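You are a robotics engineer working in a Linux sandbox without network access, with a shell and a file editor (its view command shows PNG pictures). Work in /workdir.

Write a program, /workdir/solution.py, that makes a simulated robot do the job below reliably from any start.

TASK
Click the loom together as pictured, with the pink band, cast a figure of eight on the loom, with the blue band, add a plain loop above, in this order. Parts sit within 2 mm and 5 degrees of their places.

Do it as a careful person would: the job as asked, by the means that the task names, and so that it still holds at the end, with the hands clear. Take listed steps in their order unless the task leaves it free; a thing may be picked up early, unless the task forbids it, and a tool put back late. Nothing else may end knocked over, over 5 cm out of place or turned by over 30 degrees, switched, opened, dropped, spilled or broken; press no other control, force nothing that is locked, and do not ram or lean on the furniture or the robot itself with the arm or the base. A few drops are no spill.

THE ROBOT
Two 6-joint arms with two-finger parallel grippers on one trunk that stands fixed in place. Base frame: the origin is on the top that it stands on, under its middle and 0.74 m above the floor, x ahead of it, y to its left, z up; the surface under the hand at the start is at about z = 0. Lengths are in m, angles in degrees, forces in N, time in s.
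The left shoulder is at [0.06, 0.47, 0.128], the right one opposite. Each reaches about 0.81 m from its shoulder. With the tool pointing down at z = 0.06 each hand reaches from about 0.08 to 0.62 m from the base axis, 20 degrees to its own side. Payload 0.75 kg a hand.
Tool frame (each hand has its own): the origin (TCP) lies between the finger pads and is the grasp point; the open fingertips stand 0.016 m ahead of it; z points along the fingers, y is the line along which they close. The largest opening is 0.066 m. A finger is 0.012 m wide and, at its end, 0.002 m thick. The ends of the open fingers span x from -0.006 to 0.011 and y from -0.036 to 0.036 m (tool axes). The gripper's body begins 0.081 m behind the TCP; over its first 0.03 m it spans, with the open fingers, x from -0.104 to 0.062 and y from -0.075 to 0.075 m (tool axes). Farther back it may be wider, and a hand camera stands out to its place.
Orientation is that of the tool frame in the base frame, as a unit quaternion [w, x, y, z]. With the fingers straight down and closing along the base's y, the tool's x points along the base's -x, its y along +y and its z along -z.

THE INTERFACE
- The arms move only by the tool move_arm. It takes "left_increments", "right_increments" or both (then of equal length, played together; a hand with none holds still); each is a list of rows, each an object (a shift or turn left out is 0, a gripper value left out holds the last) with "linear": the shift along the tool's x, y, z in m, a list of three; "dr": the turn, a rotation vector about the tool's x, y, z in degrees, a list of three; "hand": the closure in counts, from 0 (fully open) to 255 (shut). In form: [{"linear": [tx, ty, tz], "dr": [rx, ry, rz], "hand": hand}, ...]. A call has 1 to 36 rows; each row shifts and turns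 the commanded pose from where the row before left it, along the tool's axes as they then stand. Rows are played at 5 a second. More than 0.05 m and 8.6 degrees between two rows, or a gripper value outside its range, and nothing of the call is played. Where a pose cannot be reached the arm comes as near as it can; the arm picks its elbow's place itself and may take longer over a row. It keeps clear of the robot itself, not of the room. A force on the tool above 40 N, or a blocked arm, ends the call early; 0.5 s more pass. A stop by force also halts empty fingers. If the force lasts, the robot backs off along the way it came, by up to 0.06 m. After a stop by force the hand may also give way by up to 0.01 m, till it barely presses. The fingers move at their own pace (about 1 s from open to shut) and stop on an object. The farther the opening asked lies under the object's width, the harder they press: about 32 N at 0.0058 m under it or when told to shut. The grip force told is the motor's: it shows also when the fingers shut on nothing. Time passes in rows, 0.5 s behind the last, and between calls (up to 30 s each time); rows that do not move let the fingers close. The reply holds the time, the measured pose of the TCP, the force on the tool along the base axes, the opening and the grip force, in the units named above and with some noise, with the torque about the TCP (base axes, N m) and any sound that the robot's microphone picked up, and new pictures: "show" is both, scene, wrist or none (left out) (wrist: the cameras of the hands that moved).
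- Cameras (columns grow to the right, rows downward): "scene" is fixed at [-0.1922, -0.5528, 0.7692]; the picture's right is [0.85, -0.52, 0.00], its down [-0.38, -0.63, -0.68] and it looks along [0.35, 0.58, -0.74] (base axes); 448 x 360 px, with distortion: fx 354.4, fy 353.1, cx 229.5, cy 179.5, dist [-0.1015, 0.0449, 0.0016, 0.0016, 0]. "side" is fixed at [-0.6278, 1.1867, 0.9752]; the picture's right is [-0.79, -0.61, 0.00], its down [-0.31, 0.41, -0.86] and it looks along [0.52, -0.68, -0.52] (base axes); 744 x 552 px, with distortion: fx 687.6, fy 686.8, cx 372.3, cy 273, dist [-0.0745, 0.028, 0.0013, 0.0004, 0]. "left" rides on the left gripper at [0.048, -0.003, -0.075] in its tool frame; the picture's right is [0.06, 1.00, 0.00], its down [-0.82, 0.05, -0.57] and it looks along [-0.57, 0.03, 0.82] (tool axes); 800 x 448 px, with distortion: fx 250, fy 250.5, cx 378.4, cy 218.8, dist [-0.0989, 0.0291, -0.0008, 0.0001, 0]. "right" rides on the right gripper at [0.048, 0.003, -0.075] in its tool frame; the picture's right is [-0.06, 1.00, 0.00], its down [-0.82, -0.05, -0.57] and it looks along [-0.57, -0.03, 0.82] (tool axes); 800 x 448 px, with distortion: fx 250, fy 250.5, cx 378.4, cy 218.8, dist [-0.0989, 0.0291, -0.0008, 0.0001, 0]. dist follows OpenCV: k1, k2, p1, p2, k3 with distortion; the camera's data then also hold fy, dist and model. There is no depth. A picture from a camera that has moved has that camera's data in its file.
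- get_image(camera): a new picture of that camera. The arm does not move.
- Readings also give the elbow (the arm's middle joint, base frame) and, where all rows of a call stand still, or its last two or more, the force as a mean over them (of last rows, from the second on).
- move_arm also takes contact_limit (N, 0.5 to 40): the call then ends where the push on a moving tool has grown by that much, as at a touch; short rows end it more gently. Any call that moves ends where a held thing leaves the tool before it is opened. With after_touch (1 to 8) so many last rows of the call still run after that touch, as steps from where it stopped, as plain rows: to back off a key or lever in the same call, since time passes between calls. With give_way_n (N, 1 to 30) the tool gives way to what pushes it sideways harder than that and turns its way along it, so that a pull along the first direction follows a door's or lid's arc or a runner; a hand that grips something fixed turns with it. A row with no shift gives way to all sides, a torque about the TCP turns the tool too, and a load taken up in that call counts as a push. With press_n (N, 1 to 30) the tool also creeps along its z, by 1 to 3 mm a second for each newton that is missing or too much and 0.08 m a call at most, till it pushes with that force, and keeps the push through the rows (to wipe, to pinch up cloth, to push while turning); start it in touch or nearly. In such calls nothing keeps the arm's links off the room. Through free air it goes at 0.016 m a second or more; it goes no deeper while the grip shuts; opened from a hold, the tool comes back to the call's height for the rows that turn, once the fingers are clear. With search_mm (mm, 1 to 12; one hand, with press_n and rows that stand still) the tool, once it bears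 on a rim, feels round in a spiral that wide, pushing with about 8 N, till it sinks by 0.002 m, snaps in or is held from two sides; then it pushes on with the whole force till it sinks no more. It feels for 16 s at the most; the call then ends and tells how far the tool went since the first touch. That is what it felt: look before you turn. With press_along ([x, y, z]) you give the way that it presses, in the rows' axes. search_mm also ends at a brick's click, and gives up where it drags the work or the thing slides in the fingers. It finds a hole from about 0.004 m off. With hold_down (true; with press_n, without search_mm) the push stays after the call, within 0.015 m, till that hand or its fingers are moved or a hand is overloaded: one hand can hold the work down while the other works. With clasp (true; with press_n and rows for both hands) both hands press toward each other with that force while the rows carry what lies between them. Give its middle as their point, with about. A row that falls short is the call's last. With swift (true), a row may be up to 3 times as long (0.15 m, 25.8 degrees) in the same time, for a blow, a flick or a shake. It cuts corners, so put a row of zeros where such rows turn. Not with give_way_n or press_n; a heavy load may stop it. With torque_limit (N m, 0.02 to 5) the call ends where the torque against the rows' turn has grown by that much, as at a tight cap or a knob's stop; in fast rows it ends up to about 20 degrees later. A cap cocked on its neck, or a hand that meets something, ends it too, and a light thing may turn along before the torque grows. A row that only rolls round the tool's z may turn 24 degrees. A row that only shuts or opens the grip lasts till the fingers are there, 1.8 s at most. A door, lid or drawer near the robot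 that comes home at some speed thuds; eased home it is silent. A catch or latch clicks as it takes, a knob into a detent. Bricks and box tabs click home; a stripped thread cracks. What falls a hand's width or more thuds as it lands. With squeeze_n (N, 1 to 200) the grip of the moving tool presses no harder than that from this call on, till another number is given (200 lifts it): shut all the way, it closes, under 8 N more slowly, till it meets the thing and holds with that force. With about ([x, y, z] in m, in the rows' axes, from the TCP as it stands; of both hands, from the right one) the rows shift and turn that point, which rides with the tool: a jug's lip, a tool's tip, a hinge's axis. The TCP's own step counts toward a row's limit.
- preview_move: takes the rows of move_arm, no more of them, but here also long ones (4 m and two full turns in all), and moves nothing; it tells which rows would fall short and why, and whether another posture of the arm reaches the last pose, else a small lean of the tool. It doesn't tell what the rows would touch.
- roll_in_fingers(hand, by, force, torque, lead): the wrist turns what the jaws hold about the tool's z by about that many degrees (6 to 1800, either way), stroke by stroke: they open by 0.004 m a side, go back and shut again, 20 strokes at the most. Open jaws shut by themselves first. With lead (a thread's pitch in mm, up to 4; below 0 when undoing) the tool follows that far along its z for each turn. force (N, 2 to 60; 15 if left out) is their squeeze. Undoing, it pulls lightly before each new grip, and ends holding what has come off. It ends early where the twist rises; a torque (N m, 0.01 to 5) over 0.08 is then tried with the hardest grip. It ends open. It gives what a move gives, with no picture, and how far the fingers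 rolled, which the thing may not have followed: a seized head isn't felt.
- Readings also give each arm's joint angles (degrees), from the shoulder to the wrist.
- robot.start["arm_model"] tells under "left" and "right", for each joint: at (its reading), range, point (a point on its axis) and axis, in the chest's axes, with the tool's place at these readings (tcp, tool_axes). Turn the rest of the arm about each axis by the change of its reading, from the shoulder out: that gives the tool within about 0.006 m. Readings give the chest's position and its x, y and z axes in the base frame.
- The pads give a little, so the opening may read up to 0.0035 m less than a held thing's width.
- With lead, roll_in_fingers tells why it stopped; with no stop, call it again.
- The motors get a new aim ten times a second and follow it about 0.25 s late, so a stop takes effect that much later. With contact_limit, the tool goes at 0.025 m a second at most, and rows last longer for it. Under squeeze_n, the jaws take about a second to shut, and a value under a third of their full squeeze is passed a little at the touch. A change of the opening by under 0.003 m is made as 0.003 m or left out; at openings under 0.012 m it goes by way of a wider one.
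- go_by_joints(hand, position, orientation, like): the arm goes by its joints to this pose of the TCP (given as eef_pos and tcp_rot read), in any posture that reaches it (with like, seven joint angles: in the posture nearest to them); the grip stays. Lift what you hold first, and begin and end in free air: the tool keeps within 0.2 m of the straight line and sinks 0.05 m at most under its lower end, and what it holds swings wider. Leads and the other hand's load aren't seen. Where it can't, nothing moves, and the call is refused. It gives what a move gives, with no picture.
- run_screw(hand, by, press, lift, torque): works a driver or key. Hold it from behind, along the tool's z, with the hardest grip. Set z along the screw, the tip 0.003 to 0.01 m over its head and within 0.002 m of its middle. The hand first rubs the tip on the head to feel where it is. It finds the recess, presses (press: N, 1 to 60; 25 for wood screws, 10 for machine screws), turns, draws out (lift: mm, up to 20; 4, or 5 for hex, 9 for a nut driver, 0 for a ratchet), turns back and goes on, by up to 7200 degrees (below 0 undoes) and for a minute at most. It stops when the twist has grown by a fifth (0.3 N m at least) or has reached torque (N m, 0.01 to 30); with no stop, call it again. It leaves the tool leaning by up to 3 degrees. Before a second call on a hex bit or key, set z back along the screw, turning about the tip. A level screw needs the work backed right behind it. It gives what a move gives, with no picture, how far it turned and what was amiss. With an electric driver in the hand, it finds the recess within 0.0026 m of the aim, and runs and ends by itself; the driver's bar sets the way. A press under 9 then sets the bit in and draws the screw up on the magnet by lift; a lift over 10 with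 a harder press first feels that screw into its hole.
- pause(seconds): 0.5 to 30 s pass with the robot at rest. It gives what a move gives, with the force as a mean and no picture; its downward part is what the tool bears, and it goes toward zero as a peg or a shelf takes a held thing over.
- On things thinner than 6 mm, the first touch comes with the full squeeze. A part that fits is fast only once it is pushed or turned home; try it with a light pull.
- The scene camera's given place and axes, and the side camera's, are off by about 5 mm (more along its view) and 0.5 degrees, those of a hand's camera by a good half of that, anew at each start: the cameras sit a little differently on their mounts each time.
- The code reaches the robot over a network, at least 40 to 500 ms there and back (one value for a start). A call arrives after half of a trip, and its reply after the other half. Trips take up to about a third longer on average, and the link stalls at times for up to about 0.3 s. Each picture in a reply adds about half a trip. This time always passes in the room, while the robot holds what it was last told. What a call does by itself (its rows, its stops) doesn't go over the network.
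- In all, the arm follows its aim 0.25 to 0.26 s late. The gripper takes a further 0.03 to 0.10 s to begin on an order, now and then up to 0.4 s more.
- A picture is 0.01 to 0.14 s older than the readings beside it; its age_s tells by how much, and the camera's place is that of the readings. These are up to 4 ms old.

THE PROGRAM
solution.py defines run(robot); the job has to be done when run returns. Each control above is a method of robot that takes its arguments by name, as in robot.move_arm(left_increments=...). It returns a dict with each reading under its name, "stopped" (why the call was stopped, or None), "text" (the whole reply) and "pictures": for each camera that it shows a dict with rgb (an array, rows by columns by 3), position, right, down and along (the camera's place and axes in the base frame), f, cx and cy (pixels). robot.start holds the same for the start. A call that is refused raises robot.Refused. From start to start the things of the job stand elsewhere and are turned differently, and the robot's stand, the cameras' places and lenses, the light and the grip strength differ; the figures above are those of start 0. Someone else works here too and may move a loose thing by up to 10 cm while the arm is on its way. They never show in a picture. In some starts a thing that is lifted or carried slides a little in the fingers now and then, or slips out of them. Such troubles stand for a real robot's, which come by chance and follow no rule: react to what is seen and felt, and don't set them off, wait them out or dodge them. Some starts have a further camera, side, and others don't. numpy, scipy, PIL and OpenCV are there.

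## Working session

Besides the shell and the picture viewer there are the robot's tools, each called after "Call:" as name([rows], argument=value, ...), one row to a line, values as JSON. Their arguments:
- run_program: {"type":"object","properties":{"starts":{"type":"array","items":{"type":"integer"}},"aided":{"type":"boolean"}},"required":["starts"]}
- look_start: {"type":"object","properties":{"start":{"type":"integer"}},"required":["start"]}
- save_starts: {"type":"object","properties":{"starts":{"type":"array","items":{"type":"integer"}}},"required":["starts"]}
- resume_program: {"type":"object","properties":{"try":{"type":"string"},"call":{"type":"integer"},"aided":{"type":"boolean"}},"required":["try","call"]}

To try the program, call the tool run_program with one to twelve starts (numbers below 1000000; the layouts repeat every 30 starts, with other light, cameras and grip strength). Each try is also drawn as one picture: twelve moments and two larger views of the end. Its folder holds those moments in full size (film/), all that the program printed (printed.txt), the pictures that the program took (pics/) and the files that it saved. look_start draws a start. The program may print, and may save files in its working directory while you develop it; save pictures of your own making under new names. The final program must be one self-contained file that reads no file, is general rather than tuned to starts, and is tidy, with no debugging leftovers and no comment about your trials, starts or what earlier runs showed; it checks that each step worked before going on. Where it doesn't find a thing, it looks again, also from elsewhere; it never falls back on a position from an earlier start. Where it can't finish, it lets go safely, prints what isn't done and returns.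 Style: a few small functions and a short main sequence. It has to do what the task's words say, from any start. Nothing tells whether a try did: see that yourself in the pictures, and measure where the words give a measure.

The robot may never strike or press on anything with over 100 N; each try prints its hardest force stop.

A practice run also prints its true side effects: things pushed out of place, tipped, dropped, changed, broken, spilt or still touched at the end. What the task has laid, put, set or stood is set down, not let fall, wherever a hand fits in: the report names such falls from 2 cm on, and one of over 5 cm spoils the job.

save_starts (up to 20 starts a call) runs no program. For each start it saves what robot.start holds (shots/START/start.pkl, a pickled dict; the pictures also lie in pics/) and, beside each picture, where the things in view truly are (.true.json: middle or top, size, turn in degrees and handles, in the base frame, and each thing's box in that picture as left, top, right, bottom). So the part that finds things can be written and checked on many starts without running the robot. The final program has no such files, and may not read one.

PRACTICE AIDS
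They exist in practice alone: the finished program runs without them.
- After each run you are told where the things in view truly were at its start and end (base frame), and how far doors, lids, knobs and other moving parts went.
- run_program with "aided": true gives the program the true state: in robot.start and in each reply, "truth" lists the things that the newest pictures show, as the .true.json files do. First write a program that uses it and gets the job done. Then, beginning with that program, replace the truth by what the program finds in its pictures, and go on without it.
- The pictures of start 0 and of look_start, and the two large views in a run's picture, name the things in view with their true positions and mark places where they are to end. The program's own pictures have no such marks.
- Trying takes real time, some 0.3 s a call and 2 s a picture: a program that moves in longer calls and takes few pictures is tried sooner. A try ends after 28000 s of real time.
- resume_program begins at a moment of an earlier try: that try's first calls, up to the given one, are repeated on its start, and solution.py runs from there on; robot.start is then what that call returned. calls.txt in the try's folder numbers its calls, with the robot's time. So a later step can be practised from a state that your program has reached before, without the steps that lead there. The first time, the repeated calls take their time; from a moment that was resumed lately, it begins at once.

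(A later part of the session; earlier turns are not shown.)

```bash
cd /workdir; ls; wc -l src/*
```

```text
dev
pics
runs
shots
solution.py
src
src_bak1
src_bak2
start0
tools
v
   74 src/10_geometry.py
  155 src/20_view.py
  153 src/25_parts.py
  272 src/30_arm.py
  248 src/40_scene.py
  342 src/50_handling.py
  162 src/60_bands.py
   26 src/70_main.py
 1432 total
```

```bash
cd /workdir; cat src/10_geometry.py src/20_view.py src/25_parts.py
```

```text
"""Click a band loom together and cast two bands on it.

The arms first calibrate themselves on the loom board.  After that every part is
found with a hand camera, measured again in the fingers, and checked once it is set.
Poses are 4x4 matrices in the base frame; lengths are metres and angles degrees.
"""
from collections import namedtuple
from functools import cached_property
from itertools import islice, product

import cv2
import numpy as np
from numpy.linalg import inv, norm
from scipy import ndimage
from scipy.optimize import least_squares, minimize
from scipy.spatial.transform import Rotation

MM = 0.001
UNITS = np.array([MM] * 3 + [np.pi / 180] * 3)


class Trouble(Exception):
    """A step did not work."""


# ---------------------------------------------------------------- geometry

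def shift(x=0.0, y=0.0, z=0.0):
    pose = np.eye(4)
    pose[:3, 3] = x, y, z
    return pose


def turn(axis, degrees):
    i, j = {'x': (1, 2), 'y': (2, 0), 'z': (0, 1)}[axis]
    pose = np.eye(4)
    pose[i, i] = pose[j, j] = np.cos(np.radians(degrees))
    pose[j, i] = np.sin(np.radians(degrees))
    pose[i, j] = -pose[j, i]
    return pose


def nudge(step):
    """The pose of a step of three shifts (mm) and a rotation vector (degrees)."""
    step = np.asarray(step, float) * UNITS
    pose = shift(*step[:3])
    pose[:3, :3] = cv2.Rodrigues(step[3:])[0]
    return pose


def step_between(a, b):
    """The step, in the axes of a, that leads from a to b."""
    pose = inv(a) @ b
    return np.r_[pose[:3, 3], Rotation.from_matrix(pose[:3, :3]).as_rotvec()] / UNITS


def carry(pose, points):
    return np.asarray(points, float) @ pose[:3, :3].T + pose[:3, 3]


def flat(x, y, yaw, z=0.0):
    return shift(x, y, z) @ turn('z', yaw)


def yaw_of(pose):
    return np.degrees(np.arctan2(pose[1, 0], pose[0, 0]))


def wrap(degrees):
    return (degrees + 180) % 360 - 180


DOWN = turn('y', 180)


# ---------------------------------------------------------------- pictures

# Silhouette edges of one finger near its tip: two ends and the outward side (tool axes, mm).
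FINGER_EDGES = np.array([[[9.0, 1.5, 16.0], [14.34, 12.34, -10.0], [1, 1, 0]],
                         [[-1.44, -0.03, 16.0], [-16.0, 4.02, -24.0], [0, -1, 0]]]) * MM


class View:
    """A hand camera's picture and where it was taken from."""

    def __init__(self, arm, picture):
        self.arm, self.joints, self.width = arm, arm.joints.copy(), arm.width
        self.rgb = picture['rgb'].astype(np.float32)
        self.matrix = np.array([[picture['f'], 0, picture['cx']],
                                [0, picture.get('fy', picture['f']), picture['cy']], [0, 0, 1]])
        self.dist = np.array(picture.get('dist', np.zeros(5)), float)
        self.pose = arm.pose @ arm.mount

    def project(self, points, pose=None):
        local = carry(inv(self.pose if pose is None else pose), points)
        depth = np.maximum(local[..., 2], 1e-3)
        x, y = np.clip(local[..., 0] / depth, -3, 3), np.clip(local[..., 1] / depth, -3, 3)
        k1, k2, p1, p2, k3 = self.dist
        r = x * x + y * y
        gain = 1 + r * (k1 + r * (k2 + r * k3))
        bent = np.stack([x * gain + 2 * p1 * x * y + p2 * (r + 2 * x * x),
                         y * gain + p1 * (r + 2 * y * y) + 2 * p2 * x * y], -1)
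        return bent * self.matrix[[0, 1], [0, 1]] + self.matrix[:2, 2]

    def on_plane(self, pixels, height):
        """Where the rays through these pixels meet a level plane."""
        rays = cv2.undistortPointsIter(np.array(pixels, float).reshape(-1, 1, 2), self.matrix, self.dist,
                                       None, None, (cv2.TERM_CRITERIA_COUNT, 30, 0)).reshape(-1, 2)
        rays = np.c_[rays, np.ones(len(rays))] @ self.pose[:3, :3].T
        return self.pose[:3, 3] + rays * (height - self.pose[2, 3]) / np.minimum(rays[:, 2:], -1e-3)

    def tints(self, rgb=None):
        """How much bluer and how much more magenta than the table each pixel is."""
        red, green, blue = np.moveaxis(np.log((self.rgb if rgb is None else rgb) + 4), -1, 0)
        return blue - red - self.arm.table_tint[0], (red + blue) / 2 - green - self.arm.table_tint[1]

    @cached_property
    def free(self):
        """The pixels that the hand's own fingers do not cover."""
        rows, columns = self.rgb.shape[:2]
        hidden = np.zeros((rows, columns), np.uint8)
        (tip, outer, _), (heel, inner, _) = FINGER_EDGES
        for side in (-1, 1):
            points = (np.array([inner, heel, tip * [0.8, 0, 1.05], outer]) + [0, self.width / 2, 0]) * [1, side, 1]
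            a, b, c, d = self.project(points, self.arm.mount)
            border = columns * (side > 0)
            outline = [a + (a - b) * 3, a, b, c, d, [border, d[1] - 15], [border, 2 * rows]]
            cv2.fillPoly(hidden, [np.int32(outline)], 1)
        return np.float32(1 - cv2.dilate(hidden, np.ones((7, 7), np.uint8)))


def sample(image, pixels):
    pixels = np.float32(pixels)
    return cv2.remap(image, pixels[..., 0], pixels[..., 1], cv2.INTER_LINEAR)


def find_edges(view, pose, points, tangents, outward, reach, judge):
    """Search across projected model edges for the step that judge(colours) describes.

    judge gives a level that is high inside, and which samples may be inside and outside.
    """
    pixels = view.project(points, pose)
    along = view.project(points + 1e-4 * tangents, pose) - pixels
    normals = along[:, ::-1] * [1, -1] / (norm(along, axis=1, keepdims=True) + 1e-12)
    normals *= np.sign(((view.project(points + 1e-4 * outward, pose) - pixels) * normals).sum(1))[:, None]
    steps = np.arange(-reach - 3, reach + 3.1, 0.5)
    level, inside, outside = judge(sample(view.rgb, pixels[:, None] + steps[:, None] * normals[:, None]))
    drop = (level[:, 4:-8] - level[:, 8:-4]) * (inside[:, :-12] & outside[:, 12:])
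    best, rows = drop.argmax(1), np.arange(len(points))
    ramp = level[rows[:, None], best[:, None] + np.arange(13)]
    share = np.clip((ramp - ramp[:, -1:]) / (ramp[:, :1] - ramp[:, -1:] + 1e-9), 0, 1)
    found = pixels + normals * (steps[best] + 0.5 * (share.sum(1) - 0.5))[:, None]
    good = (drop[rows, best] > 0.08) & (found > 6).all(1) & (found < np.array(view.rgb.shape[1::-1]) - 6).all(1)
    return points[good], found[good], normals[good]


def fit_camera(view, start, hinge, doubt, reaches, outline, judge):
    """The camera pose that lays outline(pose) on the picture's edges, its information and the edges' count.

    The fit steps from start about the frame hinge, by about as much as doubt allows.
    """
    def posed(step):
        return hinge @ nudge(step) @ inv(hinge) @ start

    step, information, count = np.zeros(6), np.zeros((6, 6)), 0
    prior = np.diag(1 / np.asarray(doubt, float) ** 2)
    for reach in reaches:
        points, found, normals = find_edges(view, posed(step), *outline(posed(step)), reach, judge)
        if len(points) < 10:
            return start, np.zeros((6, 6)), 0
        for _ in range(3):
            miss = [((view.project(points, posed(step + change)) - found) * normals).sum(1)
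                    for change in np.r_[np.zeros((1, 6)), np.eye(6) * 0.01]]
            slope = (np.array(miss[1:]) - miss[0]) / 0.01
            weight = 1 / ((reach / 4) ** 2 + miss[0] ** 2)
            information = slope * weight @ slope.T
            step = step - np.linalg.solve(information + prior, slope * weight @ miss[0] + prior @ step)
        count = int((abs(miss[0]) < 1).sum())
    view.last = points, found, miss[0]  #DBG
    return posed(step), information, count


def fit_fingers(view, start):
    """The camera's pose in the tool frame, from the outline of the fingers."""
    points, tangents, outward = [], [], []
    for a, b, out in FINGER_EDGES:
        for mirror in ([1, 1, 1], [1, -1, 1]):
            for t in np.linspace(0.08, 1, 20):
                points.append((a + t * (b - a) + [0, view.width / 2, 0]) * mirror)
                tangents.append((b - a) / norm(b - a) * mirror)
                outward.append(out / MM * mirror)

    def judge(colours):
        light = colours.mean(-1)
        return -light / 200, light < 85, light > 95

    model = np.array(points), np.array(tangents), np.array(outward)
    return fit_camera(view, start, start, [3, 3, 5, 0.5, 0.5, 0.5], (30, 15, 8, 4, 2, 2), lambda _: model, judge)


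BOARD_HALF = np.array([0.0421, 0.1402])
BOARD_TOP, BOARD_ROUNDING = 0.01, 0.0027


def fit_board(view, start, doubt, reaches):
    """The camera's pose in the board's frame, from the board's outline."""
    def outline(pose):
        points, tangents, outward = [], [], []
        for axis, (across, along) in enumerate((np.eye(3)[:2], np.eye(3)[1::-1])):
            spots = np.arange(4 * MM - BOARD_HALF[1 - axis], BOARD_HALF[1 - axis] - 3 * MM, 2 * MM)
            spots = spots[abs(spots) > 15 * MM * axis]
            for side in (-1, 1):
                slant = np.arctan2(BOARD_HALF[axis] - side * pose[axis, 3], pose[2, 3] - BOARD_TOP)
                inset, drop = BOARD_ROUNDING * (1 - np.array([np.cos(slant), np.sin(slant)]))
                inset, height = (inset, BOARD_TOP - drop) if slant > 0 else (0.7 * MM, 0.5 * MM)
                edge = side * across * (BOARD_HALF[axis] - inset) + [0, 0, height]
                points += list(edge + spots[:, None] * along)
                tangents += [along] * len(spots)
                outward += [side * across] * len(spots)
        return np.array(points), np.array(tangents), np.array(outward)

    def judge(colours):
        blue, magenta = view.tints(colours)
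        light = colours.mean(-1)
        plain = abs(magenta) < 0.2
        return blue, (blue > 0.28) & plain & (light > 30), (blue < 0.14) & plain & (light > 50)

    return fit_camera(view, start, start, doubt, reaches, outline, judge)



# ---------------------------------------------------------------- the parts as they look

def mirrored(corners):
    """Corners (mm) and their mirror images in x and y."""
    return np.concatenate([np.array(corners, float) * [x, y, 1] for x in (-1, 1) for y in (-1, 1)]) * MM


def circle(x, radius, z, count=12):
    angles = np.linspace(0, 2 * np.pi, count, endpoint=False)
    return np.c_[x + radius * np.cos(angles), radius * np.sin(angles), np.full(count, z)] * MM


# A cross piece as convex solids: tabs, floor, box, side walls and studs.
STUD = 16.2
CROSS_SOLIDS = ([mirrored([(x, y, z) for x, y in corners for z in (0, top)])
                 for corners, top in (([(21.35, 2.7), (18.6, 4.5)], 0.7), ([(14.2, 4.5), (10.6, 7)], 0.7), ([(8.3, 7)], 8.85))]
                + [mirrored([(10.6, 0.7, 0), (10.6, 0.7, 8.85)]) + [0, y * MM, 0] for y in (-6.3, 6.3)]
                + [np.r_[circle(x, 2.9, 0.7), circle(x, 2.9, 4.9), circle(x, 1.55, 7.4)] for x in (-STUD, STUD)])


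def silhouette(view, pose, solids):
    """Points on the visible outline of a union of convex solids, with tangents and outward sides."""
    outlines = [solid[cv2.convexHull(np.float32(view.project(solid, pose)), returnPoints=False)[:, 0]]
                for solid in solids]
    hulls = [np.float32(view.project(corners, pose)) for corners in outlines]
    rows = []
    for corners, own in zip(outlines, hulls):
        for a, b in zip(corners, np.roll(corners, -1, 0)):
            count = int(norm(b - a) / (0.7 * MM)) + 1
            points = a + (np.arange(count)[:, None] + 0.5) / count * (b - a)
            rows += [(point, (b - a) / norm(b - a), (point - corners.mean(0)) / MM)
                     for point, pixel in zip(points, view.project(points, pose))
                     if all(cv2.pointPolygonTest(hull, pixel, True) < 0.05 for hull in hulls if hull is not own)]
    rows = np.array(rows)
    return rows[sample(view.free, view.project(rows[:, 0], pose)[None])[0] > 0.99].transpose(1, 0, 2)


def purple(colours):
    """How purple colours are: about 0.4 to 1 on a cross piece and 0 beside it."""
    red, green, blue = np.moveaxis(colours, -1, 0)
    return (np.minimum(red, blue) - green) / (colours.max(-1) + 10)


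def fit_cross(view, guess, doubt, reaches=(16, 8, 4, 2, 2)):
    """A cross piece's pose from its outline, or None."""
    def judge(colours):
        red, green, blue = np.moveaxis(colours, -1, 0)
        return ((red + blue) / 2 - green) / 60, purple(colours) > 0.2, purple(colours) < 0.12

    camera, _, count = fit_camera(view, inv(guess) @ view.pose, np.eye(4), doubt, reaches,
                                  lambda pose: silhouette(view, pose, CROSS_SOLIDS), judge)
    view.count = count  #DBG
    return view.pose @ inv(camera) if count > 40 else None


def spot_crosses(view):
    """Rough poses of the cross pieces that a picture shows whole."""
    mask = np.uint8(purple(cv2.blur(view.rgb, (3, 3))) > 0.22)
    labels, count = ndimage.label(ndimage.binary_fill_holes(cv2.morphologyEx(mask, cv2.MORPH_CLOSE, np.ones((3, 3)))))
    inside = ndimage.binary_erosion(view.free, iterations=2)
    poses = []
    for label in range(1, count + 1):
        rows, columns = np.nonzero(labels == label)
        if 40 < len(rows) < 12000 and inside[rows, columns].all():
            spots = view.on_plane(np.c_[columns, rows], 4 * MM)[:, :2]
            spread, axes = np.linalg.eigh(np.cov(spots.T))
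            if 8 * MM < np.sqrt(spread[1]) < 15 * MM and 2.5 * MM < np.sqrt(spread[0]) < 8 * MM:
                poses.append(flat(*spots.mean(0), np.degrees(np.arctan2(axes[1, 1], axes[0, 1]))))
    return poses


# A peg bar as upright cylinders (mm): place along it, radius, bottom and top.
PEGS, PEG_TOP, BORE = np.arange(-50, 51, 20), 23.0, 3.0
BAR_CYLINDERS = np.array([(x, 4.4, 1.5 * (abs(x) == 30), 8.5) for x in range(-50, 51, 10)]
                         + [(x, *size) for x in PEGS for size in ((2.6, 8.5, 21), (3.3, 21, PEG_TOP))])
ON_ITS_SIDE = shift(0, 11.5 * MM, 4.5 * MM) @ turn('x', 92)


def bar_edges(eye):
    """Points and tangents of the edges that a bar shows to an eye in its frame; those seen through it are left out."""
    rows = []
    for x, radius, bottom, top in BAR_CYLINDERS:
        rims = [(radius, bottom), (radius, top)] + [(BORE, bottom), (BORE, top)] * (x not in PEGS)
        rows += [(point, np.cross([0, 0, 1], point - [x * MM, 0, 0])) for size, z in rims for point in circle(x, size, z, 32)
                 if z < 20 or point[0] / MM < x + 1]
        across = np.cross([0, 0, 1], eye - [x * MM, 0, 0])
        rows += [(np.array([x, 0, z]) * MM + side * radius * MM * across / norm(across), [0, 0, MM])
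                 for side in (-1, 1) for z in np.arange(bottom + 0.5, top, 0.8)]
    points, tangents = np.transpose(rows, (1, 0, 2))
    rays = points[:, None] / MM + np.arange(0.5, 30)[:, None] * ((eye - points) / norm(eye - points, axis=1)[:, None])[:, None]
    seen = np.ones(len(points), bool)
    for x, radius, bottom, top in BAR_CYLINDERS:
        off = np.hypot(rays[..., 0] - x, rays[..., 1])
        seen &= ~((off < radius - 0.1) & (off > (BORE + 0.1) * (x not in PEGS)) & (rays[..., 2] > bottom) & (rays[..., 2] < top)).any(1)
    return points[seen], tangents[seen]


def fit_bar(view, guess, doubt):
    """The pose near a guess at which a bar's edges lie best on the picture's, and how much they stand out."""
    light = np.log(view.rgb.mean(-1) + 8)
    points, tangents = bar_edges(inv(guess)[:3] @ view.pose[:, 3])
    pixels = view.project(carry(guess, points))
    seen = sample(cv2.erode(view.free, np.ones((5, 5))), pixels[None])[0] > 0.99
    if seen.sum() < 150:
        return guess, 0.0
    points, pixels = points[seen], pixels[seen]
    along = view.project(carry(guess, points + 0.05 * tangents[seen])) - pixels
    normals = along[:, ::-1] * [1, -1] / norm(along, axis=1, keepdims=True)
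    smooth = cv2.GaussianBlur(light, (0, 0), 0.6)
    slopes = np.dstack(np.gradient(smooth)[::-1])

    def contrast(step):
        found = sample(slopes, view.project(carry(guess @ nudge(step), points))[None])[0]
        return np.sqrt(np.minimum(abs((found * normals).sum(1)), 0.08) / 0.08).mean()

    def cost(x):
        return 0.004 * x @ x - contrast(x * doubt)

    doubt = np.asarray(doubt, float)
    starts = np.random.default_rng(0).normal(size=(150, 6)) * (doubt > 0.2)
    best = min((minimize(cost, x, method='Nelder-Mead', options={'initial_simplex': x + 0.3 * np.eye(7, 6, -1), 'fatol': 1e-4, 'xatol': 0.02})
                for x in sorted([np.zeros(6), *starts], key=cost)[:3]), key=lambda fit: fit.fun)
    step = best.x * doubt
    beside = np.mean([contrast(step + aside) for aside in ([5, 0, 0, 0, 0, 0], [-5, 0, 0, 0, 0, 0])])
    return guess @ nudge(step), contrast(step) - beside


def sparkle(view):
    """Fine detail, which gives a clear bar away on the plain table."""
    grey = cv2.GaussianBlur(view.rgb.mean(-1), (0, 0), 0.7)
    plain = np.float32(cv2.medianBlur(np.uint8(grey), 7))
    detail = abs(grey - plain)
    return cv2.GaussianBlur(np.clip(20 * (detail - 2 * np.median(detail) - 0.5) / (plain + 20), 0, 1), (0, 0), 1)


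def spot_combs(detail, known, step):
    """Cells, yaws and scores of comb shapes in a map of fine detail; known marks the cells that count."""
    ticks = np.arange(-0.066, 0.0661, step) / MM
    best, yaws = np.zeros(detail.shape), np.zeros(detail.shape)
    for yaw in range(0, 360, 4):
        along, across, _ = np.moveaxis(carry(turn('z', -yaw), np.dstack([*np.meshgrid(ticks, ticks, indexing='ij'), 0 * ticks[None].repeat(len(ticks), 0)])), -1, 0)
        barrels = (abs(along) < 54.5) & (abs(across - 7) < 4.5)
        pegs = (abs(along) < 54.5) & (abs(along % 20 - 10) < 3.3) & (abs(across + 5) < 7)
        around = (abs(along) < 63) & (abs(across) < 18) & ~ndimage.binary_dilation(barrels | pegs)
        barrels, pegs, around = (cv2.filter2D(np.float32(detail * known), -1, np.float32(mask / mask.sum()))
                                 for mask in (barrels, pegs, around))
        score = np.sqrt(np.maximum(barrels - around, 0) * np.maximum(pegs - around, 0))
        yaws[score > best] = yaw
        best = np.maximum(best, score)
    peaks = np.argwhere((best == ndimage.maximum_filter(best, int(0.03 / step))) & (best > 0.02))
    return sorted(((best[i, j], (i, j), yaws[i, j]) for i, j in peaks), reverse=True)
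```

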